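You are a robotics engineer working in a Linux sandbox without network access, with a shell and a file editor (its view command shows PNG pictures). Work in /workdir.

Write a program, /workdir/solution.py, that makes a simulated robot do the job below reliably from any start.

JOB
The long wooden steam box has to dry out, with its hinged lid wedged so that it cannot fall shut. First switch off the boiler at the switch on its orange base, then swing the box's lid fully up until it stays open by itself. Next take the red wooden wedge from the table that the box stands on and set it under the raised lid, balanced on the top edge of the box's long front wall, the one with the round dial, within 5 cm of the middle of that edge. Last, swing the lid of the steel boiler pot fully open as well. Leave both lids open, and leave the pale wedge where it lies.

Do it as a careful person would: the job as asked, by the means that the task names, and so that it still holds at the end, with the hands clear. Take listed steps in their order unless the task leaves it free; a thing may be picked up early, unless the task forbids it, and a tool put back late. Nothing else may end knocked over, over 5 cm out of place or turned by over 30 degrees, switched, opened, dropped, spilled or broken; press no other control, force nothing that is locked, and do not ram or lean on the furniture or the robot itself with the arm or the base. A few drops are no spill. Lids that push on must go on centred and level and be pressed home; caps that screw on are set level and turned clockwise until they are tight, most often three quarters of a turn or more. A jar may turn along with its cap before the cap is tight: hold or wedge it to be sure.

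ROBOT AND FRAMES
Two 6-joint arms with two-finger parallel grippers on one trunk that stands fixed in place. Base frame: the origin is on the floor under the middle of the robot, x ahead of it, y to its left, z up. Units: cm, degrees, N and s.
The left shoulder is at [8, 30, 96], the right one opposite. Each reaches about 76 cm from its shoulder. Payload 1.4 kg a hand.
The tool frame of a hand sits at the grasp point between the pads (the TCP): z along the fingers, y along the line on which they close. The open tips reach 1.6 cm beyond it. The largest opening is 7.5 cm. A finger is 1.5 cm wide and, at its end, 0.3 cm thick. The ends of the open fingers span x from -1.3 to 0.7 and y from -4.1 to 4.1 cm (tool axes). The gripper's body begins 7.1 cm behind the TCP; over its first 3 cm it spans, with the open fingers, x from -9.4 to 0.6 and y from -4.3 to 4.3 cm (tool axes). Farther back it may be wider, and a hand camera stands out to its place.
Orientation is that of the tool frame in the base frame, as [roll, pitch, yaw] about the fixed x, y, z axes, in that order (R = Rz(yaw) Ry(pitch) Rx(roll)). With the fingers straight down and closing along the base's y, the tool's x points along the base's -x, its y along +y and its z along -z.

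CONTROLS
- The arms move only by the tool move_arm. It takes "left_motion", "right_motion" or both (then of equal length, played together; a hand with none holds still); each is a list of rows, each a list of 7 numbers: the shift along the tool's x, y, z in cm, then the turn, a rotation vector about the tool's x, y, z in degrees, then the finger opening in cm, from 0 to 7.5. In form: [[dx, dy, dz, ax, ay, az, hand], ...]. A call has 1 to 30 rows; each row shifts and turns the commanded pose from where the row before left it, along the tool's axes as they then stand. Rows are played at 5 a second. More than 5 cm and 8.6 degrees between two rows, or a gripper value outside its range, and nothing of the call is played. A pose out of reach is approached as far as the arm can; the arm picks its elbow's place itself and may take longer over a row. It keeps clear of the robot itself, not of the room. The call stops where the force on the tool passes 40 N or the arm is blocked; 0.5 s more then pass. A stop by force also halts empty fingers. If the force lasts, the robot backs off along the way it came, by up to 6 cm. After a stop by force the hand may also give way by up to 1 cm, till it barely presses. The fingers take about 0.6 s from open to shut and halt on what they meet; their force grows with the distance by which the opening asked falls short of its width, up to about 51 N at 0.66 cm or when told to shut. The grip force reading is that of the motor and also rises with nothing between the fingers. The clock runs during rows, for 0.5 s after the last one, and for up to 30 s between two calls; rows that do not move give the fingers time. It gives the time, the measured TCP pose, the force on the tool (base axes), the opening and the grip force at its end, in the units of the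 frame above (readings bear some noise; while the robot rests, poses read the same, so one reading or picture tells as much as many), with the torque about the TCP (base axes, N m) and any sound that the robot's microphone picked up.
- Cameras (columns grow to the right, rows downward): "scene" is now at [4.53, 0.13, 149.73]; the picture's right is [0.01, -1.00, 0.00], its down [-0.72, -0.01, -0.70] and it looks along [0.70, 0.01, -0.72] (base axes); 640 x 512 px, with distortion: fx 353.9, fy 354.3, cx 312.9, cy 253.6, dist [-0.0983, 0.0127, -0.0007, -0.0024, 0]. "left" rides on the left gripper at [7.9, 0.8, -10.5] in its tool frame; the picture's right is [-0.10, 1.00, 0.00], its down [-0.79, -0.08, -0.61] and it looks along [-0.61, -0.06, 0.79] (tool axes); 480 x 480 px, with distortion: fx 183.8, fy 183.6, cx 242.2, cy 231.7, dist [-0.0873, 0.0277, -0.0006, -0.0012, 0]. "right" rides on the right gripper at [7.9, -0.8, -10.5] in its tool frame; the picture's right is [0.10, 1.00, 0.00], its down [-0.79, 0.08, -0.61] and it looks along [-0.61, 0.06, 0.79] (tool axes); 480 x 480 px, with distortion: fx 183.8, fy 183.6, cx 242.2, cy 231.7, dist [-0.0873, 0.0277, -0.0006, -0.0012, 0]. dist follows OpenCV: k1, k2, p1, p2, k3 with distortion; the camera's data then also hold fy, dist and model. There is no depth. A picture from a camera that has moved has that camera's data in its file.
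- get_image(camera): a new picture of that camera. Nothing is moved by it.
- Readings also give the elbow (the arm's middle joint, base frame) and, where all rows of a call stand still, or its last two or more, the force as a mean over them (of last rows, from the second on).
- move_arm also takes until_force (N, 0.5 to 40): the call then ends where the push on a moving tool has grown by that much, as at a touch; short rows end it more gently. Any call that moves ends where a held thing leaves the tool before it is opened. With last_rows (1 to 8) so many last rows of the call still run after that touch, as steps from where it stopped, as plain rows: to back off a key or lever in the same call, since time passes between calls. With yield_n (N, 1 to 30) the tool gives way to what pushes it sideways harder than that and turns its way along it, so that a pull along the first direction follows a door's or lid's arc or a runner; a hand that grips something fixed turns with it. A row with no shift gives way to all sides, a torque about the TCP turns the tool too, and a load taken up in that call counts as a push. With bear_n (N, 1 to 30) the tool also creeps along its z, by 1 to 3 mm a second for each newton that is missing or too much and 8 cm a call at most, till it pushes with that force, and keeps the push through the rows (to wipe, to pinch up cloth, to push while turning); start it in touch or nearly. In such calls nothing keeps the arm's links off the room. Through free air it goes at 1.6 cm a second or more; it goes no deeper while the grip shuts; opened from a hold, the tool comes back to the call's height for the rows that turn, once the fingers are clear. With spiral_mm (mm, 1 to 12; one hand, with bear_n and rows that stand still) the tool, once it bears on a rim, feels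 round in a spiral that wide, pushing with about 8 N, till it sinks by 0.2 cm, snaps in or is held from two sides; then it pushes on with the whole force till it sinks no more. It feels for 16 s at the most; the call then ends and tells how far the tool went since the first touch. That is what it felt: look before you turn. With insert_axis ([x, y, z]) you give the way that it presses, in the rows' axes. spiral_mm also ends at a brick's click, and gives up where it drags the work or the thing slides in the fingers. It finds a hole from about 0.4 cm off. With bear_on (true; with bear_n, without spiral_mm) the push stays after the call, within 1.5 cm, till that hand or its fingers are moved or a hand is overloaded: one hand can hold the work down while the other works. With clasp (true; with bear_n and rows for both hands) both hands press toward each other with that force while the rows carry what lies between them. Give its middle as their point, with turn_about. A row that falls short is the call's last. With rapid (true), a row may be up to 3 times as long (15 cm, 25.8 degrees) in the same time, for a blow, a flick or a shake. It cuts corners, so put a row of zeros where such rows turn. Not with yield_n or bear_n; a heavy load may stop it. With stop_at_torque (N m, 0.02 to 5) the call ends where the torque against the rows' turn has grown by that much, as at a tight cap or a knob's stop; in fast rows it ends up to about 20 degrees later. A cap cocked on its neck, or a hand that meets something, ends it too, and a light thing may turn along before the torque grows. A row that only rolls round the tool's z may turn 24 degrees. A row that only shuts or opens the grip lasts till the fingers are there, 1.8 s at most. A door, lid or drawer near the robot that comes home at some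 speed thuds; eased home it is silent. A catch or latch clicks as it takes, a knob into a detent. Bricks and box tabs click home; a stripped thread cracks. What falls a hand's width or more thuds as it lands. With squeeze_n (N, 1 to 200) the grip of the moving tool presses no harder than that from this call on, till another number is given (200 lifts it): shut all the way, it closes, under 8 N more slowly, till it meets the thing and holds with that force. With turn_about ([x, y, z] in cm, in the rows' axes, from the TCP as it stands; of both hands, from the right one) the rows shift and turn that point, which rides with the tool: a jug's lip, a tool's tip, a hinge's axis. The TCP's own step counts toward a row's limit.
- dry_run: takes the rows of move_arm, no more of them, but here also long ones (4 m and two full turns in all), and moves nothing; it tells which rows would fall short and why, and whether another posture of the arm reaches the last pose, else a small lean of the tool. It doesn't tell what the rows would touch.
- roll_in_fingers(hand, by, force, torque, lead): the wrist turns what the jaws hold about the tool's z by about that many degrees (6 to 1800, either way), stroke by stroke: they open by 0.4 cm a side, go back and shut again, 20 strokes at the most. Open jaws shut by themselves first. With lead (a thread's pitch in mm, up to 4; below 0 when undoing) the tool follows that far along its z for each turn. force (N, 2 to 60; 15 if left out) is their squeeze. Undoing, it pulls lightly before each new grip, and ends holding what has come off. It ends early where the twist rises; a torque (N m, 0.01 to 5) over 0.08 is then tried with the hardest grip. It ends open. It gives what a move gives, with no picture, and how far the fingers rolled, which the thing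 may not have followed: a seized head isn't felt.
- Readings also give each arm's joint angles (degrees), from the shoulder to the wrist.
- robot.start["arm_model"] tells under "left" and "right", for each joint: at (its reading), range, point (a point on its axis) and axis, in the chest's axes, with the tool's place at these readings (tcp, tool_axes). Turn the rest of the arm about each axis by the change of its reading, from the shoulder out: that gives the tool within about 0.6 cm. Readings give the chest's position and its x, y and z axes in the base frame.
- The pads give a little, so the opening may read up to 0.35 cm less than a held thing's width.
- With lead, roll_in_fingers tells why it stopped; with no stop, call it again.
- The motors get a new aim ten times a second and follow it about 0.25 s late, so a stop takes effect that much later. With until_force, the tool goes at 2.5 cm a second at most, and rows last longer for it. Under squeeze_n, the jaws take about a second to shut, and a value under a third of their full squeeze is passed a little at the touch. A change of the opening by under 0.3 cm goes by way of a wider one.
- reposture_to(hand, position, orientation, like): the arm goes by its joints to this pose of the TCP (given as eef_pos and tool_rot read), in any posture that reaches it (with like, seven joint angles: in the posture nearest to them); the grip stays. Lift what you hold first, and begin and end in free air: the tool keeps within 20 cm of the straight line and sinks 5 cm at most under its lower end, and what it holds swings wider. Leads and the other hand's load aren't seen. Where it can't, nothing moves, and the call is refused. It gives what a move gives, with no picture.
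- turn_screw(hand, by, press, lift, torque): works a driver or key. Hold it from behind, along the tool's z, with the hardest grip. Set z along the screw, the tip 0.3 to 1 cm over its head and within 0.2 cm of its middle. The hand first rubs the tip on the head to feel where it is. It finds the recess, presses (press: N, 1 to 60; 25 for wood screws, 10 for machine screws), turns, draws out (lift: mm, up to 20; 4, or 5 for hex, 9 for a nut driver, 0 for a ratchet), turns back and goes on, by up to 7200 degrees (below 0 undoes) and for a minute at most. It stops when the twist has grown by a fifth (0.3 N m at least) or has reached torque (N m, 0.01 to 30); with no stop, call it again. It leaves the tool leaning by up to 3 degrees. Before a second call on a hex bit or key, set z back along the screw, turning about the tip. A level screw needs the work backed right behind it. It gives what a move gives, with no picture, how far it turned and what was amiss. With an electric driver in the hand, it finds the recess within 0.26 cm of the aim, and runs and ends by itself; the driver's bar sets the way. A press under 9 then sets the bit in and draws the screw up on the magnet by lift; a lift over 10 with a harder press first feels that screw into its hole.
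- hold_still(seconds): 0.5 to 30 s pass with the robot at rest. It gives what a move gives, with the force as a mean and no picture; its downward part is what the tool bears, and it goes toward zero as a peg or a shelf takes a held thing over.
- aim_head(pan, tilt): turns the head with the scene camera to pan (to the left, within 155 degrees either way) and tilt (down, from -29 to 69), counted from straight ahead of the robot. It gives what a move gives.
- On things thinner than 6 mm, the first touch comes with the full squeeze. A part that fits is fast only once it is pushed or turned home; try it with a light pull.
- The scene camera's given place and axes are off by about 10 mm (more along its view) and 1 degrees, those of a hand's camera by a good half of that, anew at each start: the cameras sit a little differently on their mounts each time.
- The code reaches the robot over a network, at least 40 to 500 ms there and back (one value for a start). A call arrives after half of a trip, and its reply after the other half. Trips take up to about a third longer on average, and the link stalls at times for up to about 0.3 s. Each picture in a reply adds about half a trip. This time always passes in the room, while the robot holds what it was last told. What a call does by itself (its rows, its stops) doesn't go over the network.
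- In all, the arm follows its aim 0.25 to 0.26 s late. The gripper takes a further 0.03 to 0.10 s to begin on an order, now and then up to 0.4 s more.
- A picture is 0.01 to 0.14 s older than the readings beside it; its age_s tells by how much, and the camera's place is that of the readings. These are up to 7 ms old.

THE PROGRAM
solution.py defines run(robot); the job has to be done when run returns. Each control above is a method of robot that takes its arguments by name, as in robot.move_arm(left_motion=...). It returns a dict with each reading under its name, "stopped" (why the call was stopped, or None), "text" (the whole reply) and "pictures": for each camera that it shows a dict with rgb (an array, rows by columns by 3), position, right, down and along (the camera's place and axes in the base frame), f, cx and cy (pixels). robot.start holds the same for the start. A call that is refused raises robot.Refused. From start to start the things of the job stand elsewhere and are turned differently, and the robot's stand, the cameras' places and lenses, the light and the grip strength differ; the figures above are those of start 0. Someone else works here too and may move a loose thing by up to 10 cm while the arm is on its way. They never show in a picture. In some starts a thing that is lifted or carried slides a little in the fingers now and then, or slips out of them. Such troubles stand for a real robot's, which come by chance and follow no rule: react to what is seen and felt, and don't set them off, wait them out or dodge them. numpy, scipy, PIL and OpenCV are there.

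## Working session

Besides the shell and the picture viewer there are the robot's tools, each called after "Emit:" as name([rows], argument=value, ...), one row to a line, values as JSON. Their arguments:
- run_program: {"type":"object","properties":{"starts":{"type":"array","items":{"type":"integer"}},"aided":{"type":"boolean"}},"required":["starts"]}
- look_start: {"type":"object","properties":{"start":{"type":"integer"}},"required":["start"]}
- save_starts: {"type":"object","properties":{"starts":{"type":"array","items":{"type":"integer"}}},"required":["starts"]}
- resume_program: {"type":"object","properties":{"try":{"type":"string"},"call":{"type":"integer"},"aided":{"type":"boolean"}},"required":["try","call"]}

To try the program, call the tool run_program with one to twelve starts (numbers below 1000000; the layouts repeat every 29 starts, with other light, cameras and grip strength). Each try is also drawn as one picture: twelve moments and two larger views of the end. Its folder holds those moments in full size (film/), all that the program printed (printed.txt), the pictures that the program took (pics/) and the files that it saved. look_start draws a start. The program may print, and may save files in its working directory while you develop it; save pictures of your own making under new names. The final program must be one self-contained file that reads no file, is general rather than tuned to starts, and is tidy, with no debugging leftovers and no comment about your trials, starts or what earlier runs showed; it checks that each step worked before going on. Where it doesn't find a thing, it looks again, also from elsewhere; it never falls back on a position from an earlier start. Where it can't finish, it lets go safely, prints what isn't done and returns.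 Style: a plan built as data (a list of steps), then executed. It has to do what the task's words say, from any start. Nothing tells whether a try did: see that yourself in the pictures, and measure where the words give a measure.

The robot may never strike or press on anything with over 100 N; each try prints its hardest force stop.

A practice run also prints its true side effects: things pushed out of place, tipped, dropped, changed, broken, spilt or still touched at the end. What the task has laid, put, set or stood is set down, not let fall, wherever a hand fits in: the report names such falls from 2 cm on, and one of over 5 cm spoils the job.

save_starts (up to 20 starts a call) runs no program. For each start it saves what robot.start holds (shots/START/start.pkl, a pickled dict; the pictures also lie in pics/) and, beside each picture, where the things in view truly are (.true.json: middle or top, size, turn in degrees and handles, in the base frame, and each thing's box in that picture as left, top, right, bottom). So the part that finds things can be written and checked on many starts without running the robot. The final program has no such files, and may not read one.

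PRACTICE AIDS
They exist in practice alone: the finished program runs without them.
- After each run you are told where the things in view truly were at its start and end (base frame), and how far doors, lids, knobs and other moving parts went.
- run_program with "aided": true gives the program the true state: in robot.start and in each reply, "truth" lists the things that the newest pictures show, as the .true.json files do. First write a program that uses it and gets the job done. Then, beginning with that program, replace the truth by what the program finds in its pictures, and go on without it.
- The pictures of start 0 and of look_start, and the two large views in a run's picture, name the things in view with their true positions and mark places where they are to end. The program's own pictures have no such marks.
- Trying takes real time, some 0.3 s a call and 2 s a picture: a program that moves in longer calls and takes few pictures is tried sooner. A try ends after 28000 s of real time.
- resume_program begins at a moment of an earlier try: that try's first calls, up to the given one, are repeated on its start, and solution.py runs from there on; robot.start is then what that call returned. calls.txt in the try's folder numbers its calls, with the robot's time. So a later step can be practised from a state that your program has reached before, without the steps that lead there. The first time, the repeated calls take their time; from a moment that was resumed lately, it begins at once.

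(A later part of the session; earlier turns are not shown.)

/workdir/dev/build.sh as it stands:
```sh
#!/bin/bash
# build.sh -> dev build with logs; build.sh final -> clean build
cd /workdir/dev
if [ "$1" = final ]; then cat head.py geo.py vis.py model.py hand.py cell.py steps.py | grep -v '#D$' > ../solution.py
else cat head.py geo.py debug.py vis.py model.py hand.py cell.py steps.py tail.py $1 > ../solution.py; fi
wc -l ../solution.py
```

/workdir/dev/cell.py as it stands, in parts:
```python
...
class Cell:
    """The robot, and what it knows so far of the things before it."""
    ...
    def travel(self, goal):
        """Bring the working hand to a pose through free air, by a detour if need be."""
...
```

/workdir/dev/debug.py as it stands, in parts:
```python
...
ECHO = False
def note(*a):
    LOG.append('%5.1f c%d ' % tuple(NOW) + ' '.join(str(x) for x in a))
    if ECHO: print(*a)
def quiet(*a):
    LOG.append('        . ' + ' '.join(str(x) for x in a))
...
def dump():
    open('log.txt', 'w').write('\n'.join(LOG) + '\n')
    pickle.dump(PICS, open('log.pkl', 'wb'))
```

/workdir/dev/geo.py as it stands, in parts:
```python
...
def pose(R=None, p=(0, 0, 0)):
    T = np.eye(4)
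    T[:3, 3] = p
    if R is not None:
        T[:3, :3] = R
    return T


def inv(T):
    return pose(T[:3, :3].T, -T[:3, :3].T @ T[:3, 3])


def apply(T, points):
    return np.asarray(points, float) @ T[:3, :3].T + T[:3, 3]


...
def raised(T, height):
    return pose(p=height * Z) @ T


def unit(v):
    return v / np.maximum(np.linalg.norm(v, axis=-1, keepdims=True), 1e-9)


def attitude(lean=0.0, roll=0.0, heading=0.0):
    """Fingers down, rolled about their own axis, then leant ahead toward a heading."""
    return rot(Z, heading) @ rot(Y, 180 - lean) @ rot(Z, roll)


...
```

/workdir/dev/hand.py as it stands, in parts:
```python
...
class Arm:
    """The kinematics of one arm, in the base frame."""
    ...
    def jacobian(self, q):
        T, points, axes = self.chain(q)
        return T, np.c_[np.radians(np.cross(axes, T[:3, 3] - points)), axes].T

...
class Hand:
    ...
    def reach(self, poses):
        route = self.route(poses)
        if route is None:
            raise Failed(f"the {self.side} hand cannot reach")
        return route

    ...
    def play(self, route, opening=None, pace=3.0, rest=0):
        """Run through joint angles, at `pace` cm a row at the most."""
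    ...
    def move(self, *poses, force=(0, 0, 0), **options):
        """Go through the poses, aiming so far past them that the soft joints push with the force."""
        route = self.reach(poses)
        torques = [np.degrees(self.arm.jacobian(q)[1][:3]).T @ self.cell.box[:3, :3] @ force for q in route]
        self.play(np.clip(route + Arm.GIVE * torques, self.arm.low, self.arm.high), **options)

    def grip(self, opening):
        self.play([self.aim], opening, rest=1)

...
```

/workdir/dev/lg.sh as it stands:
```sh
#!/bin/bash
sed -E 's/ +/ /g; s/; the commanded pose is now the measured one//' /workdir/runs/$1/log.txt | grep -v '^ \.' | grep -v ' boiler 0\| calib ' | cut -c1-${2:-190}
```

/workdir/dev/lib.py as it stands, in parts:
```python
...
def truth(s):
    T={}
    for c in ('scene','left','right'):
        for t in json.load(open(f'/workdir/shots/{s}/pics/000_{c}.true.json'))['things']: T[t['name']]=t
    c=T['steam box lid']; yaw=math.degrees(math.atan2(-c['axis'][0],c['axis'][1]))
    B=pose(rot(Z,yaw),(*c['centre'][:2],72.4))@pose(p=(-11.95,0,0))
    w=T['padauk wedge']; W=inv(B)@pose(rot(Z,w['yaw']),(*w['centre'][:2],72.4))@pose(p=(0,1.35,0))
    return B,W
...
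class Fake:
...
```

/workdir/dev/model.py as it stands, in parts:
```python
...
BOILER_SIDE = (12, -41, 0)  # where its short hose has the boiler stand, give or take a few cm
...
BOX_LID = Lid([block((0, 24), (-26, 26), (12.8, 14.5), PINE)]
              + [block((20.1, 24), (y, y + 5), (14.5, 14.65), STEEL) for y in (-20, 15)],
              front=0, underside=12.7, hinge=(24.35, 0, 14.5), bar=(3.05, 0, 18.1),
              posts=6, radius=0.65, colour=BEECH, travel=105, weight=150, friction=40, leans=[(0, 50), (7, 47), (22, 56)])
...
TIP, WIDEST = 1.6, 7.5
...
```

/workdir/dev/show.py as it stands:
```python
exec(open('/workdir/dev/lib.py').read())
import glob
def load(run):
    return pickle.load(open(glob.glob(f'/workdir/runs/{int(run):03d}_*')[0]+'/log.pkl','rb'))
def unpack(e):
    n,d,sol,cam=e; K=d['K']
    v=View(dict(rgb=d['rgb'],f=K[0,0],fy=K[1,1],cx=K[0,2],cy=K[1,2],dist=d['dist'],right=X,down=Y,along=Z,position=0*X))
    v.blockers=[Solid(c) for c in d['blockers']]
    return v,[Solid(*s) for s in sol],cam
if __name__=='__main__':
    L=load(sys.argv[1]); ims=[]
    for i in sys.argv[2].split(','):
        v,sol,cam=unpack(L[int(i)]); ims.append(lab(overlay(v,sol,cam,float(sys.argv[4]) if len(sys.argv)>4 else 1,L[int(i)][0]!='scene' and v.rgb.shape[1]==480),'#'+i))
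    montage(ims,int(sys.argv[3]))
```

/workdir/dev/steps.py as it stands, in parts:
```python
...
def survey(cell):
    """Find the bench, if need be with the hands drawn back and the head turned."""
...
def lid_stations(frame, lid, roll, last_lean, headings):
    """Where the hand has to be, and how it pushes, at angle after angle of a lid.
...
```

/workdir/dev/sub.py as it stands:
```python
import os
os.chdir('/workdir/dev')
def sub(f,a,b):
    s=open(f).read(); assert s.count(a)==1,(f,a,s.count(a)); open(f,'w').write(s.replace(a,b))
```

```bash
cd /workdir/dev && ./lg.sh 010_start12 200 | grep -B4 -A2 'STOP' | sed 's/the left arm was stopped: //' | cut -c1-210
```

```text
 20.6 c11 lead [-0.22 2.12 1.92 9.22 -0.55 1.39] [-3.74 -0.3 -6.06 -2.55 13.2 0.53] 7.12 13.45 [1.6, -0.1, 7.1]
 21.4 c12 lead [-0.32 2.25 2.02 9.61 -0.58 1.48] [-3.96 -0.25 -6.33 -2.68 13.82 0.66] 7.47 14.09 [1.6, -0.3, 5.4]
 22.2 c13 lead [-0.22 2.28 2.12 10.2 -0.61 1.57] [-4.2 -0.36 -6.59 -2.85 14.53 0.59] 7.82 14.82 [0.9, 0.2, 6.3]
 23.6 c14 !! None stopped in row 1 (left hand): the arm was blocked (hand on something outside)
 23.6 c14 STOP stopped in row 1 (left hand): the arm was blocked (hand on something outside) lead [-0.22 2.4 2.22 10.7 -0.65 1.66] [-4.44 -0.39 -6.9 -3. 15.25 0.63] 8.21 15.5
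 24.6 c15 free [ 0.04 -1.09 -0.66 -0.93 0.25 0.06]
 25.5 c16 travel (0, 0, 0) [4.28 3.98 3.98]
--
 39.6 c33 lead [ 0.08 6.9 -0.04 10.96 0.34 -1.12] [-2.94 -0.22 -9.8 -0.33 17.77 -0.13] 10.23 17.77 [-23.8, -1.5, 23.2]
 40.4 c34 lead [ 0.08 7.06 -0.5 12.16 0.44 -1.12] [ -2.88 -0.18 -10.18 -0.38 18.67 -0.02] 10.58 18.67 [-22.4, -0.5, 22.8]
 41.2 c35 lead [ 0.08 7.32 -0.88 13.27 0.54 -1.22] [ -2.85 -0.15 -10.66 -0.34 19.66 0.05] 11.04 19.67 [-25.6, -0.3, 23.8]
 42.2 c36 !! None stopped in row 1 (left hand): the force on the tool passed its limit at 46 N (the readings are from after the stop)
 42.2 c36 STOP stopped in row 1 (left hand): the force on the tool passed its limit at 46 N (the readings are from after the stop) lead [ 0.08 8.38 -1.17 12.51 0.54 -1.22] [ 
 43.5 c37 free [ 0.19 -2.11 1.23 -2.5 0.15 -0.13]
 44.5 c38 travel (0, 0, 0) [4.24 3.98 3.98]
--
 50.8 c44 lead [-0.12 3.18 2.12 8.4 -1.11 1.67] [-3.91 -0.56 -6.63 -3.15 13.6 0.15] 7.72 13.97 [-0.7, 0.0, 7.5]
 51.8 c45 lead [-0.12 3.45 2.42 9.78 -1.32 1.94] [-4.6 -0.68 -7.42 -3.65 15.55 0.19] 8.76 15.97 [-2.0, 0.0, 8.6]
 52.7 c46 lead [-0.12 3.83 2.73 10.96 -1.32 2.11] [-5.31 -0.74 -8.17 -3.94 17.41 0.34] 9.77 17.85 [-2.9, 0.7, 9.1]
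 54.2 c47 !! None stopped in row 2 (left hand): the arm was blocked (hand on something outside)
 54.2 c47 STOP stopped in row 2 (left hand): the arm was blocked (hand on something outside) lead [-0.12 4.21 3.03 12.44 -1.42 2.37] [-6.1 -0.84 -9.02 -4.39 19.56 0.47] 10.92
 55.2 c48 free [-0.15 -1.2 -0.64 -1.77 0.16 -0.44]
 56.1 c49 travel (0, 0, 0) [3.87 3.87 3.98]
--
 69.4 c65 lead [-0.02 2.67 3.39 8.24 -0.06 1.08] [-4.86 -0.41 -6.7 -2.07 14.26 0.66] 8.29 14.43 [0.6, -0.3, 3.9]
 70.2 c66 lead [0.08 2.77 3.49 8.84 0.04 1.08] [-5.15 -0.49 -6.98 -2.08 15.06 0.65] 8.69 15.22 [3.4, 0.4, 5.1]
 71.0 c67 lead [0.08 2.77 3.49 9.74 0.04 1.38] [-5.45 -0.51 -7.25 -2.38 15.96 0.85] 9.08 16.16 [3.2, 0.7, 5.1]
 72.2 c68 !! None stopped in row 1 (left hand): the arm was blocked (hand on something outside)
 72.2 c68 STOP stopped in row 1 (left hand): the arm was blocked (hand on something outside) lead [ 0.08 2.77 3.49 10.74 0.04 1.38] [-5.77 -0.54 -7.52 -2.45 16.96 0.86] 9.5 1
 73.2 c69 free [-0.02 -0.8 -0.37 -2.32 0.04 0.08]
 74.2 c70 travel (0, 0, 0) [4.21 3.72 4.16]
--
 98.7 c100 lead [ 0.26 4.55 4.47 10.73 -2.43 1.71] [-7.75 -1.49 -7.83 -4.42 19.58 0.22] 11.12 20.07 [0.5, -0.4, 14.2]
 99.5 c101 lead [ 0.26 4.68 4.57 11.17 -2.5 1.77] [-8.03 -1.53 -8.03 -4.55 20.25 0.26] 11.46 20.75 [2.4, -0.2, 14.2]
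100.2 c102 lead [ 0.36 4.81 4.78 11.3 -2.57 1.73] [-8.25 -1.65 -8.21 -4.65 20.71 0.11] 11.75 21.22 [-1.5, 0.8, 13.3]
101.5 c103 !! None stopped in row 1 (left hand): the arm was blocked (hand on something outside)
101.5 c103 STOP stopped in row 1 (left hand): the arm was blocked (hand on something outside) lead [ 0.36 4.94 4.88 11.64 -2.63 1.79] [-8.5 -1.69 -8.37 -4.78 21.27 0.15] 12.0
102.5 c104 free [ 0.24 -1.21 0.28 -2.8 0.65 -0.37]
```

```bash
cd /workdir/dev && cat > ex4.py <<'EOF'

def run(robot):
    global ECHO
    try:
        cell = Cell(robot); survey(cell); hand = cell.hand
        call = cell.call
        for lean, side, kw in ((55, 0, {}), (55, 8, {}), (55, 0, dict(yield_n=30)), (55, 0, dict(rapid=True)), (35, 0, {})):
            hand.aim = hand.joints
            top = pose(attitude(lean, 90), (2.5, 12, 16)) @ pose(p=(0, 0, -TIP))
            hand.grip(0.6)
            cell.travel(raised(top, 3)); hand.move(top)
            touch = raised(top, -1.4); hand.move(touch)
            note('==', lean, side, kw, hand.aim - hand.joints)
            hand.move(touch, force=-5 * Z, pace=1)
            before = hand.joints
            note('lead', hand.aim - hand.joints)
            route = []
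            for k in range(1, 21):
                q0 = hand.reach([pose(p=side * k / 20 * Y) @ touch])[0]
                unitq = Arm.GIVE * (np.degrees(hand.arm.jacobian(q0)[1][:3]).T @ (-Z))
                route.append(q0 + unitq * (5 + k / 20 * (16 / abs(unitq[3]) - 5)))
                quiet(k, route[-1] - q0)
            cell.call = lambda c, **a: call(c, **a, **kw)
            try:
                hand.play(route, pace=2)
            except Failed as f:
                note('STOP', f)
            cell.call = call
            note('lead', hand.aim - hand.joints, 'moved', hand.joints - before, cell.readings[hand.side + '_ft_force'])
            print(cell.readings['text'][-300:])
            hand.move(raised(top, 5)); note('free', hand.aim - hand.joints)
    finally: dump()
EOF
./build.sh ex4.py
```

```text
1277 ../solution.py
```

Emit:
run_program(starts=[12], aided=true)

```text
start 12: the program ran to its end; ended at 67 s after 37 calls; force stops 0; side effects: none; picture: runs/011_start12/film.png
truly, at the start (base frame, cm): steam boiler switch middle [47.9, -18.0, 77.9], turned to 50.0 degrees (shut 0.0, open 50.0); steam box lid middle [62.9, 23.0, 86.0], turned to -0.0 degrees (shut 0.0, open 105.0); padauk wedge middle [46.2, 30.2, 73.5], turned 0.0 degrees; boiler lid middle [62.7, -18.0, 94.7], turned to -0.0 degrees (shut 0.0, open 110.0); pine wedge middle [46.5, -10.8, 73.5], turned 0.0 degrees
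truly, at the end (base frame, cm): steam boiler switch middle [47.9, -18.0, 77.9], turned to 50.0 degrees (shut 0.0, open 50.0); steam box lid middle [62.9, 23.0, 86.0], turned to -0.0 degrees (shut 0.0, open 105.0); padauk wedge middle [46.2, 30.2, 73.5], turned 0.0 degrees; boiler lid middle [62.7, -18.0, 94.7], turned to -0.0 degrees (shut 0.0, open 110.0); pine wedge middle [46.5, -10.8, 73.5], turned 0.0 degrees
truly, parts that move: steam boiler switch turns from 0 (shut) to 50 (open) degrees: 50 at the start, 50 to 50 on the way, 50 at the end; steam box lid turns from 0 (shut) to 105 (open) degrees: -0 at the start, -0 to -0 on the way, -0 at the end; boiler lid turns from 0 (shut) to 110 (open) degrees: -0 at the start, -0 to -0 on the way, -0 at the end
ol's z of: [20.0, -210.0]
chest position: [0.01, -0.01, 95.99]
chest axes: [[1.0, 0.0001, 0.0], [-0.0001, 1.0, 0.0], [0.0, 0.0, 1.0]]
head pan, tilt: [3.5, 49.5]
stops so far: 1
stopped in row 20 (left hand): the arm was blocked (hand on something outside); the commanded pose is now the measured one
 [0.2, 26.8, 0.0, 93.3, 59.7, 90.4, -0.3]
right_elbow: [19.69, -29.9, 119.56]
left joints allow a turn about the tool's z of: [20.0, -220.0]
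chest position: [-0.02, -0.04, 95.99]
chest axes: [[1.0, 0.0, 0.0003], [0.0, 1.0, 0.0003], [-0.0003, -0.0003, 1.0]]
head pan, tilt: [3.5, 49.5]
stops so far: 1
 the tool's z of: [20.0, -210.0]
chest position: [0.01, -0.01, 95.99]
chest axes: [[1.0, 0.0, 0.0], [0.0, 1.0, 0.0], [0.0, 0.0, 1.0]]
head pan, tilt: [3.5, 49.5]
stops so far: 2
stopped in row 20 (left hand): the arm was blocked (hand on something outside); the commanded pose is now the measured one
 the tool's z of: [20.0, -210.0]
chest position: [0.01, -0.01, 95.99]
chest axes: [[1.0, 0.0, 0.0], [0.0, 1.0, 0.0], [0.0, 0.0, 1.0]]
head pan, tilt: [3.5, 49.5]
stops so far: 3
stopped in row 20 (left hand): the arm was blocked (hand on something outside); the commanded pose is now the measured one
 the tool's z of: [20.0, -210.0]
chest position: [0.01, -0.01, 95.99]
chest axes: [[1.0, 0.0, 0.0], [0.0, 1.0, 0.0], [0.0, 0.0, 1.0]]
head pan, tilt: [3.5, 49.5]
stops so far: 4
stopped in row 20 (left hand): the arm was blocked (hand on something outside); the commanded pose is now the measured one
```

```bash
cd /workdir/dev && ./lg.sh 011_start12 200 | grep -v 'STOP\|travel' | cut -c1-210; grep -m20 '^ *\. [0-9]' ../runs/011_start12/log.txt | awk 'NR%2==0'
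```

```text
 0.0 c0 bench [0.75, 0.48, 0.64, 0.31] [0.71]
 0.0 c0 look #0 [0.73] [-2.62 0.37 0.11 -0.24 2.43 -1.74]
 13.4 c4 == 55 0 {} [-0.35 0.43 0.62 0.06 -0.04 -0.19]
 15.0 c5 lead [-0.25 1.7 1.72 6.04 -0.59 0.96]
 20.1 c6 !! None stopped in row 20 (left hand): the arm was blocked (hand on something outside)
 20.1 c6 lead [0. 0. 0. 0. 0. 0.] moved [ 0. -0.1 0.2 -2.9 0.2 -0.5] [-1.1, -1.4, 2.7]
 21.1 c7 free [-0.11 -1.29 -0.52 -2.29 0.14 -0.52]
 24.6 c11 == 55 8 {} [ 0.15 1.33 1.52 -2.04 0.26 -0.29]
 26.3 c12 lead [ 0.15 2.4 2.02 4.04 -0.19 1.06]
 31.0 c13 lead [-2.34 5.58 3.8 13.26 6.15 2.25] moved [-11.6 1.4 -2.5 3.2 -17.5 -7.6] [-4.6, -8.3, 13.9]
 33.0 c14 free [ 0.75 -0.36 -0.02 -0.12 0.56 0.31]
 36.5 c18 == 55 0 {'yield_n': 30} [-0.35 1.23 1.52 -1.24 -0.04 -0.09]
 38.0 c19 lead [-0.25 2.5 2.12 3.94 -0.59 0.76]
 43.2 c20 !! None stopped in row 20 (left hand): the arm was blocked (hand on something outside)
 43.2 c20 lead [0. 0. 0. 0. 0. 0.] moved [ 0. 0. 0. -2.5 0.3 -0.6] [-0.2, -0.4, 1.4]
 44.2 c21 free [ 0.21 -1.56 -0.04 -2.2 0.57 -0.21]
 47.7 c25 == 55 0 {'rapid': True} [-0.35 1.43 0.72 -1.74 -0.14 -0.59]
 49.3 c26 lead [-0.25 2.8 1.52 4.34 -0.69 0.56]
 54.5 c27 !! None stopped in row 20 (left hand): the arm was blocked (hand on something outside)
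 54.5 c27 lead [0. 0. 0. 0. 0. 0.] moved [-0.2 0. 0. -2.1 0.4 -0.7] [-0.4, -0.5, 0.9]
 55.5 c28 free [-0.18 -1.54 -0.33 -1.93 -0.11 -0.71]
 59.4 c32 == 35 0 {} [ 0.25 0.92 1.61 -1.32 0.63 0.28]
 60.8 c33 lead [0.25 2.11 2.01 2.03 0.06 0.94]
 66.1 c34 !! None stopped in row 20 (left hand): the arm was blocked (hand on something outside)
 66.1 c34 lead [0. 0. 0. 0. 0. 0.] moved [ 0.1 -0.1 0.1 -1.5 0.7 -0.6] [-1.9, 0.0, 1.1]
 67.0 c35 free [ 0.25 -0.94 -0.71 -1.54 0.63 0.08]
        . 2 [ 0.    1.85  1.52  6.81 -0.77  1.24]
        . 4 [ 0.    2.13  1.75  7.83 -0.88  1.43]
        . 6 [ 0.    2.41  1.98  8.85 -0.99  1.62]
        . 8 [ 0.    2.68  2.21  9.87 -1.11  1.8 ]
        . 10 [ 0.    2.96  2.44 10.89 -1.22  1.99]
        . 12 [ 0.    3.24  2.67 11.91 -1.34  2.18]
        . 14 [ 0.    3.52  2.9  12.94 -1.45  2.36]
        . 16 [ 0.    3.79  3.13 13.96 -1.57  2.55]
        . 18 [ 0.    4.07  3.35 14.98 -1.68  2.74]
        . 20 [ 0.    4.35  3.58 16.   -1.8   2.92]
```

```bash
cd /workdir/dev
cat > /tmp/t1.py <<'EOF'
exec(open('/workdir/dev/lib.py').read())
seen=set()
for k in range(29):
    B,W=truth(k); key=tuple(B[:2,3].round(0))
    if key in seen: continue
    seen.add(key)
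    cell=Cell(Fake(k)); cell.box=B; cell.boiler=pose(p=BOILER_SIDE)
    print('layout',k,B[:2,3])
    lid=BOX_LID
    for hand in cell.hands:
      shoulder = apply(inv(cell.box), hand.arm.points[1])
      bearing = np.clip(math.degrees(math.atan2(-shoulder[1], lid.hinge[0] - shoulder[0])), -25, 25)
      for roll in (90,-90):
        out=[]
        for y,h in itertools.product((-3,3),(-15,0,15)):
          res=None
          for last in (88,96,104):
            st=lid_stations(pose(p=y*Y),lid,roll*hand.outward,last,(h,bearing))
            farther = pose(p=1.5 * unit(lid.bar - shoulder))
            if hand.route([farther@s.pose for s in st]):
              r=hand.route([s.pose for s in st])
              if r:
                lead=np.abs([Arm.GIVE*(np.degrees(hand.arm.jacobian(q)[1][:3]).T@B[:3,:3]@(s.load*s.way)) for q,s in zip(r,st)]).max(1)
                res='%.1f/%.1f/%.1f'%(lead[:6].max(),lead[6:11].max(),lead[11:].max()); break
          out.append('y%d h%d %s'%(y,h,res))
        if any('None' not in o for o in out): print('  ',hand.side,roll,' | '.join(out))
EOF
python3 /tmp/t1.py
```

```text
layout 0 [50.95 18.  ]
   left 90 y-3 h-15 11.2/10.7/9.3 | y-3 h0 9.5/9.3/8.2 | y-3 h15 7.5/7.4/6.8 | y3 h-15 11.7/11.1/9.7 | y3 h0 10.4/10.0/8.8 | y3 h15 8.4/8.3/7.5
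   left -90 y-3 h-15 11.6/10.9/9.5 | y-3 h0 11.8/11.3/9.8 | y-3 h15 None | y3 h-15 11.1/10.5/9.2 | y3 h0 11.9/11.3/9.8 | y3 h15 11.6/11.1/9.7
layout 1 [45.95  8.  ]
   left 90 y-3 h-15 9.6/9.3/8.3 | y-3 h0 7.5/7.5/6.8 | y-3 h15 6.7/5.4/5.3 | y3 h-15 10.4/10.0/8.8 | y3 h0 8.4/8.3/7.5 | y3 h15 6.2/6.3/6.0
   left -90 y-3 h-15 11.7/11.1/9.6 | y-3 h0 None | y-3 h15 None | y3 h-15 11.7/11.1/9.6 | y3 h0 11.5/11.0/9.6 | y3 h15 None
   right 90 y-3 h-15 7.3/5.4/4.2 | y-3 h0 6.2/6.3/6.0 | y-3 h15 8.4/8.3/7.5 | y3 h-15 None | y3 h0 None | y3 h15 None
   right -90 y-3 h-15 None | y-3 h0 None | y-3 h15 11.3/10.9/9.6 | y3 h-15 None | y3 h0 None | y3 h15 None
layout 2 [50.95 13.  ]
   left 90 y-3 h-15 10.6/10.3/9.2 | y-3 h0 8.8/8.7/7.9 | y-3 h15 6.7/6.7/6.3 | y3 h-15 11.3/10.8/9.4 | y3 h0 9.6/9.4/8.3 | y3 h15 7.6/7.6/6.9
   left -90 y-3 h-15 11.7/11.2/9.8 | y-3 h0 11.6/11.2/9.9 | y-3 h15 None | y3 h-15 11.5/10.9/9.5 | y3 h0 11.8/11.3/9.8 | y3 h15 None
layout 3 [45.95 13.  ]
   left 90 y-3 h-15 10.2/9.9/8.8 | y-3 h0 8.2/8.2/7.4 | y-3 h15 6.2/6.1/5.8 | y3 h-15 11.0/10.6/9.3 | y3 h0 9.2/9.0/8.1 | y3 h15 7.1/7.1/6.6
   left -90 y-3 h-15 11.8/11.1/9.7 | y-3 h0 11.4/11.0/9.6 | y-3 h15 None | y3 h-15 11.6/10.9/9.5 | y3 h0 11.8/11.3/9.8 | y3 h15 None
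layout 12 [50.95 23.  ]
   left 90 y-3 h-15 11.6/11.0/9.6 | y-3 h0 10.2/9.9/8.7 | y-3 h15 8.3/8.2/7.4 | y3 h-15 11.9/11.3/9.9 | y3 h0 11.0/10.5/9.2 | y3 h15 9.3/9.0/8.1
   left -90 y-3 h-15 11.2/10.6/9.3 | y-3 h0 11.9/11.3/9.8 | y-3 h15 11.5/11.1/9.7 | y3 h-15 10.5/10.0/8.8 | y3 h0 11.7/11.1/9.7 | y3 h15 11.9/11.3/9.9
layout 18 [30.35 48.75]
   left 90 y-3 h-15 11.4/11.0/9.6 | y-3 h0 9.5/9.3/8.4 | y-3 h15 7.1/7.2/6.7 | y3 h-15 12.0/11.4/9.9 | y3 h0 10.9/10.5/9.2 | y3 h15 8.8/8.6/7.8
   left -90 y-3 h-15 10.8/10.3/9.0 | y-3 h0 11.9/11.3/9.8 | y-3 h15 None | y3 h-15 9.3/9.1/8.1 | y3 h0 11.3/10.8/9.4 | y3 h15 11.9/11.4/9.9
layout 26 [50.95  3.  ]
   left 90 y-3 h-15 None | y-3 h0 None | y-3 h15 None | y3 h-15 10.2/9.9/8.8 | y3 h0 8.2/8.2/7.5 | y3 h15 6.1/6.2/5.9
   left -90 y-3 h-15 None | y-3 h0 None | y-3 h15 None | y3 h-15 11.8/11.3/10.1 | y3 h0 11.3/11.0/9.9 | y3 h15 None
```

```bash
cd /workdir/dev && ./lg.sh 009_start17 220 | head -40; for s in 1 6 9 17 47; do echo == $s; ./lg.sh 009_start$s 330 | grep -A100 "== swing the pot" | grep 'angle\|overview\|look \|home\|FAILED' | head -14 | tail -9; done
```

```text
 0.0 c0 == find the steam box and the boiler
 0.0 c0 bench [0.73, 0.52, 0.42] [0.72]
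 0.0 c0 look #0 [0.71] [ 0.68 -0.75 0. 0.54 -0.86 -2.51]
 0.0 c0 == switch off the boiler
 0.0 c0 chose right 1 [ 4. 1. 137. -29. 93. 3.] [ 5. 25. 144. -10. 94. 4.]
 0.0 c0 look #1 [0.76] [-1.05 0.03 0.17 2.49 1.9 -6.2 ]
 0.0 c0 travel (0, 0, 0) [4.46 4.43 5.12]
 9.5 c1 look #2 [0.8] [-0.16 -0.08 -0.33 0.04 0.54 -0.3 ]
 12.0 c2 look #3 [0.71] [0.01 0.18 0.06 0.03 0.35 0.17]
 13.5 c3 settled [-0.05 0.15 0.01 -0.03 0.21 -0.04] dq [-0.3 0.42 -0.2 -0.58 -0.23 -0.44]
 16.1 c4 !! click stopped in row 9 (right hand): the force on the tool passed its limit at 40 N (the readings are from after the stop)
 19.5 c6 FAILED switch off the boiler the right arm was stopped: stopped in row 9 (right hand): the force on the tool passed its limit at 40 N (the readings are from after the stop)
 20.9 c7 == switch off the boiler
 20.9 c7 chose right 1 [ 5. 1. 137. -31. 96. -1.] [ 6. 26. 143. -12. 96. -0.]
 20.9 c7 travel (0, 0, 0) [9.11 5.25 5.25]
 21.8 c8 look #4 [0.79] [-0.06 0.18 0.02 0.02 -0.11 0.32]
 24.6 c9 look #5 [0.7] [-0.03 0.02 0.01 -0.06 0.2 -0.03]
 26.9 c11 settled [ 0.11 -0.07 0.1 -0.1 -0.21 -0.25] dq [-0.46 0.39 -0.54 -0.01 -0.51 -0.27]
 29.2 c12 press 1 [-0.19 -0.03 0.11 -0.1 0.59 -0.23] -0.0
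 30.4 c13 press 3 [-0.31 0.05 -0. -0.03 0.69 -0.06] -0.0
 31.8 c14 press 6 [-0.31 0.05 0. -0.02 0.59 -0.06] -0.0
 33.1 c15 press 9 [-0.35 0.08 -0.06 0.05 0.5 0.01] -0.0
 37.3 c17 look #6 [0.78] [-0.01 -0.18 -0.04 -0.02 0.02 -0.35]
 37.3 c17 angle -27 0.67 37 58 [10, 67]
 37.3 c17 == swing the box's lid fully up
 37.3 c17 chose left 1 [ 14. 9. 34. -23. 90. -88.] [ 34. 62. 131. -1. 115. -65.]
 37.3 c17 travel (0, 0, 0) [6.21 6.21 7.96]
 40.4 c18 look #7 [0.72] [ 0.01 0.02 0.01 -0.01 -0.01 -0.01]
 40.4 c18 travel (-3, 0, 3) [5.6 5.05 5.05]
 45.5 c19 look #8 [0.67] [-0.32 -0.05 0.02 -0.06 0.36 -0.61]
 48.0 c20 look #9 [0.59] [ 0.02 -0. -0.03 0.09 0.16 -0.14]
 49.7 c21 settled [-0.07 0.02 0.05 0.14 0.16 0.03] dq [-0.18 0.62 -0.43 -0.64 -0.21 -0.2 ]
 51.3 c22 look #10 [0.57] [-0.04 0.02 0.1 -0.1 0.11 -0.16]
 53.2 c23 settled [-0.1 -0.03 -0.07 0.07 0.06 -0.07] dq [-0.46 0.39 -0.42 -0.38 -0.38 -0.27]
 55.8 c24 lid 0 0.0 -0.0 F 8.9 lag -0.2 [ 0.4 -0.1 0.1 -0.5 -1.3 0.1] 7.44 [-2.5, -0.1, -10.5]
 56.7 c25 lid 4 3.6 -0.0 F 8.7 lag 0.1 [ 0.2 -0.1 -0.2 -0. -0.9 0.2] 7.44 [-3.9, 0.0, -10.1]
 57.7 c26 lid 9 7.7 -0.0 F 8.7 lag 0.2 [ 0.1 -0.1 -0.3 0.1 -0.7 0.2] 7.44 [-3.6, 0.4, -10.2]
 58.7 c27 lid 13 10.2 -0.0 F 8.7 lag 0.9 [-0.2 -0.1 -0.8 0.1 0.6 0.3] 7.43 [-8.8, 0.4, -8.7]
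 59.8 c28 lid 18 15.9 -0.0 F 9.1 lag 0.3 [-0.1 -0.1 -0.3 -0.1 -0.4 0.2] 7.44 [-4.9, -0.7, -9.0]
 60.8 c29 lid 22 22.1 -0.0 F 9.1 lag -0.4 [ 0.2 -0. 0.4 -0. -1.3 0.7] 7.44 [-7.6, 1.1, -8.4]
== 1
215.0 c95 look #28 [0.74] [-0.11 0.09 0.02 -0.12 -0.3 0.13]
215.0 c95 angle 30.0 0.31 0 265 [0, 0, 0, 0, 0, 0, 0, 15, 14, 14, 12, 13, 16, 17, 16, 20, 21, 23, 20, 19, 17, 17, 16, 15, 14, 18, 16, 21, 27, 27, 24, 29, 31, 15, 19, 10, 11, 11, 11, 13, 10, 19, 12, 11, 20]
215.0 c95 overview #29 0.71
215.0 c95 angle 0.0 0.91 0 154 [0, 0, 0, 0, 0, 0, 9, 32, 33, 33, 28, 28, 26, 24, 25, 21, 22, 20, 19, 17, 16, 14, 13, 14, 15, 12, 11, 10, 2, 4, 6, 10, 7, 7, 9, 14, 17, 23, 30, 20, 5, 9, 12, 38, 91]
215.0 c95 FAILED swing the pot's lid fully open no camera shows how it stands
227.8 c99 home 110.0 [ 0.14 0.2 -0.34 0.4 0.93 0.41]
233.1 c101 look #30 [0.72] [-0.07 0.04 0.02 0.03 -0.18 0.03]
233.1 c101 angle 30.0 0.37 0 266 [0, 0, 0, 0, 0, 0, 0, 16, 14, 14, 13, 15, 17, 17, 17, 20, 22, 23, 21, 17, 17, 16, 14, 13, 13, 19, 17, 19, 27, 27, 24, 29, 36, 14, 20, 12, 11, 12, 12, 13, 11, 17, 12, 11, 21]
233.1 c101 overview #31 0.71
== 6
207.1 c125 look #31 [0.73] [-0.08 -0.05 -0.09 0.03 -0.13 -0.05]
207.1 c125 angle 27.5 0.27 0 272 [0, 0, 0, 0, 0, 0, 0, 14, 15, 19, 19, 17, 13, 14, 19, 22, 24, 20, 20, 17, 16, 14, 12, 12, 12, 11, 13, 17, 16, 17, 21, 21, 23, 26, 14, 20, 20, 17, 13, 10, 13, 9, 16, 14, 17]
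207.1 c125 overview #32 0.62
207.1 c125 angle 0.0 0.73 0 151 [0, 0, 0, 0, 0, 0, 0, 26, 28, 30, 30, 31, 30, 31, 30, 26, 24, 25, 25, 25, 22, 14, 11, 15, 16, 13, 11, 10, 5, 8, 12, 10, 7, 6, 9, 9, 3, 15, 20, 3, 17, 7, 8, 47, 73]
207.1 c125 FAILED swing the pot's lid fully open no camera shows how it stands
217.3 c129 home 110.0 [ 0. 0.38 -0.37 -0.1 1.24 -0.54]
221.6 c131 look #33 [0.74] [-0.06 -0.17 -0.06 -0.06 0.05 -0.13]
221.6 c131 angle 27.5 0.32 0 267 [0, 0, 0, 0, 0, 0, 0, 15, 17, 18, 19, 16, 14, 15, 18, 20, 25, 21, 17, 17, 14, 13, 11, 11, 11, 12, 11, 15, 15, 18, 22, 21, 23, 32, 14, 16, 21, 15, 11, 9, 14, 8, 18, 12, 17]
221.6 c131 overview #34 0.62
== 9
270.6 c127 look #40 [0.73] [-0.09 -0.09 0.01 0.01 -0.3 -0.23]
270.6 c127 angle 27.5 0.31 0 264 [0, 0, 0, 0, 0, 0, 0, 8, 7, 7, 8, 10, 13, 15, 13, 14, 16, 17, 15, 13, 12, 11, 11, 10, 10, 9, 9, 8, 13, 19, 20, 20, 24, 30, 15, 12, 14, 9, 5, 7, 14, 8, 14, 11, 18]
270.6 c127 overview #41 0.72
270.6 c127 angle 0.0 0.96 0 150 [0, 0, 0, 0, 0, 0, 6, 39, 36, 34, 33, 31, 30, 27, 26, 24, 22, 19, 19, 13, 14, 12, 14, 17, 20, 22, 22, 20, 20, 12, 4, 9, 18, 16, 18, 6, 23, 33, 0, 1, 13, 15, 24, 66, 95]
270.6 c127 FAILED swing the pot's lid fully open no camera shows how it stands
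282.4 c131 home 110.0 [ 0.07 -0.15 -0.33 -0.1 0.84 -0.46]
287.4 c133 look #42 [0.73] [-0.12 -0. -0.11 -0.12 0.18 -0.1 ]
287.4 c133 angle 27.5 0.3 0 259 [0, 0, 0, 0, 0, 0, 0, 8, 7, 6, 6, 10, 13, 16, 14, 15, 18, 19, 17, 14, 12, 14, 12, 11, 9, 9, 13, 11, 15, 20, 21, 20, 26, 29, 18, 16, 11, 8, 5, 7, 14, 8, 16, 11, 19]
287.4 c133 overview #43 0.72
== 17
168.0 c96 look #30 [0.75] [-0.03 -0.17 -0.11 -0.06 -0.11 -0.19]
168.0 c96 angle 27.5 0.31 0 262 [0, 0, 0, 0, 0, 0, 0, 14, 13, 11, 11, 14, 17, 18, 16, 20, 21, 20, 19, 18, 15, 16, 13, 11, 10, 10, 14, 13, 16, 21, 20, 21, 25, 30, 15, 15, 17, 10, 8, 8, 15, 7, 16, 12, 15]
168.0 c96 overview #31 0.7
168.0 c96 angle 0.0 0.94 0 148 [0, 0, 0, 0, 0, 0, 0, 26, 26, 24, 25, 24, 23, 20, 18, 16, 18, 19, 17, 16, 16, 15, 13, 12, 17, 15, 13, 14, 11, 7, 6, 13, 10, 4, 13, 16, 25, 36, 0, 0, 0, 20, 37, 71, 93]
168.0 c96 FAILED swing the pot's lid fully open no camera shows how it stands
177.7 c100 home 110.0 [ 0.01 0.22 -0.18 0.16 1.19 0.26]
181.8 c102 look #32 [0.75] [-0.02 -0.06 -0.03 -0.01 -0.11 -0.14]
181.8 c102 angle 30.0 0.35 0 255 [0, 0, 0, 0, 0, 0, 0, 15, 13, 12, 13, 16, 17, 16, 15, 19, 21, 23, 21, 18, 17, 14, 12, 11, 11, 13, 14, 18, 24, 25, 25, 29, 35, 16, 13, 15, 12, 11, 9, 11, 12, 8, 14, 10, 18]
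181.8 c102 overview #33 0.7
== 47
204.7 c91 angle 62.5 0.29 0 211 [0, 0, 0, 0, 0, 0, 0, 20, 23, 21, 21, 19, 14, 14, 18, 18, 22, 25, 25, 29, 27, 16, 16, 16, 17, 21, 21, 16, 14, 13, 13, 13, 15, 14, 24, 7, 6, 9, 16, 10, 6, 20, 14, 14, 15]
204.7 c91 overview #25 0.62
204.7 c91 angle 0.0 0.33 0 118 [0, 0, 0, 0, 0, 0, 0, 13, 14, 18, 19, 18, 18, 13, 9, 6, 6, 7, 6, 5, 5, 3, 9, 16, 14, 15, 14, 8, 5, 13, 0, 0, 0, 0, 0, 0, 0, 0, 0, 0, 0, 0, 0, 27, 33]
204.7 c91 FAILED swing the pot's lid fully open no camera shows how it stands
219.5 c95 home 110.0 [0.22 0.25 0.33 0.42 0.68 0.32]
224.7 c97 look #26 [0.7] [ 0.03 0.03 -0.03 0.07 -0. -0. ]
224.7 c97 angle 65.0 0.29 0 202 [0, 0, 0, 0, 0, 0, 0, 21, 22, 20, 20, 20, 16, 16, 19, 20, 23, 26, 28, 25, 16, 12, 9, 12, 14, 19, 19, 14, 15, 14, 13, 15, 16, 13, 22, 7, 6, 10, 18, 8, 7, 23, 16, 18, 13]
224.7 c97 overview #27 0.63
224.7 c97 angle 0.0 0.53 0 112 [0, 0, 0, 0, 0, 0, 0, 15, 18, 23, 19, 19, 19, 13, 9, 6, 5, 5, 5, 6, 6, 8, 17, 18, 20, 17, 6, 6, 10, 0, 0, 0, 0, 0, 0, 0, 0, 0, 0, 0, 0, 0, 0, 37, 53]
```

```bash
cd /workdir/dev && python3 - <<'EOF'
from sub import *
sub('show.py',"glob.glob(f'/workdir/runs/{int(run):03d}_*')[0]","glob.glob(f'/workdir/runs/{run}' if '_' in str(run) else f'/workdir/runs/{int(run):03d}_*')[0]")
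EOF
python3 show.py 009_start17 30,31 2 1.5
```

```text
(no output)
```

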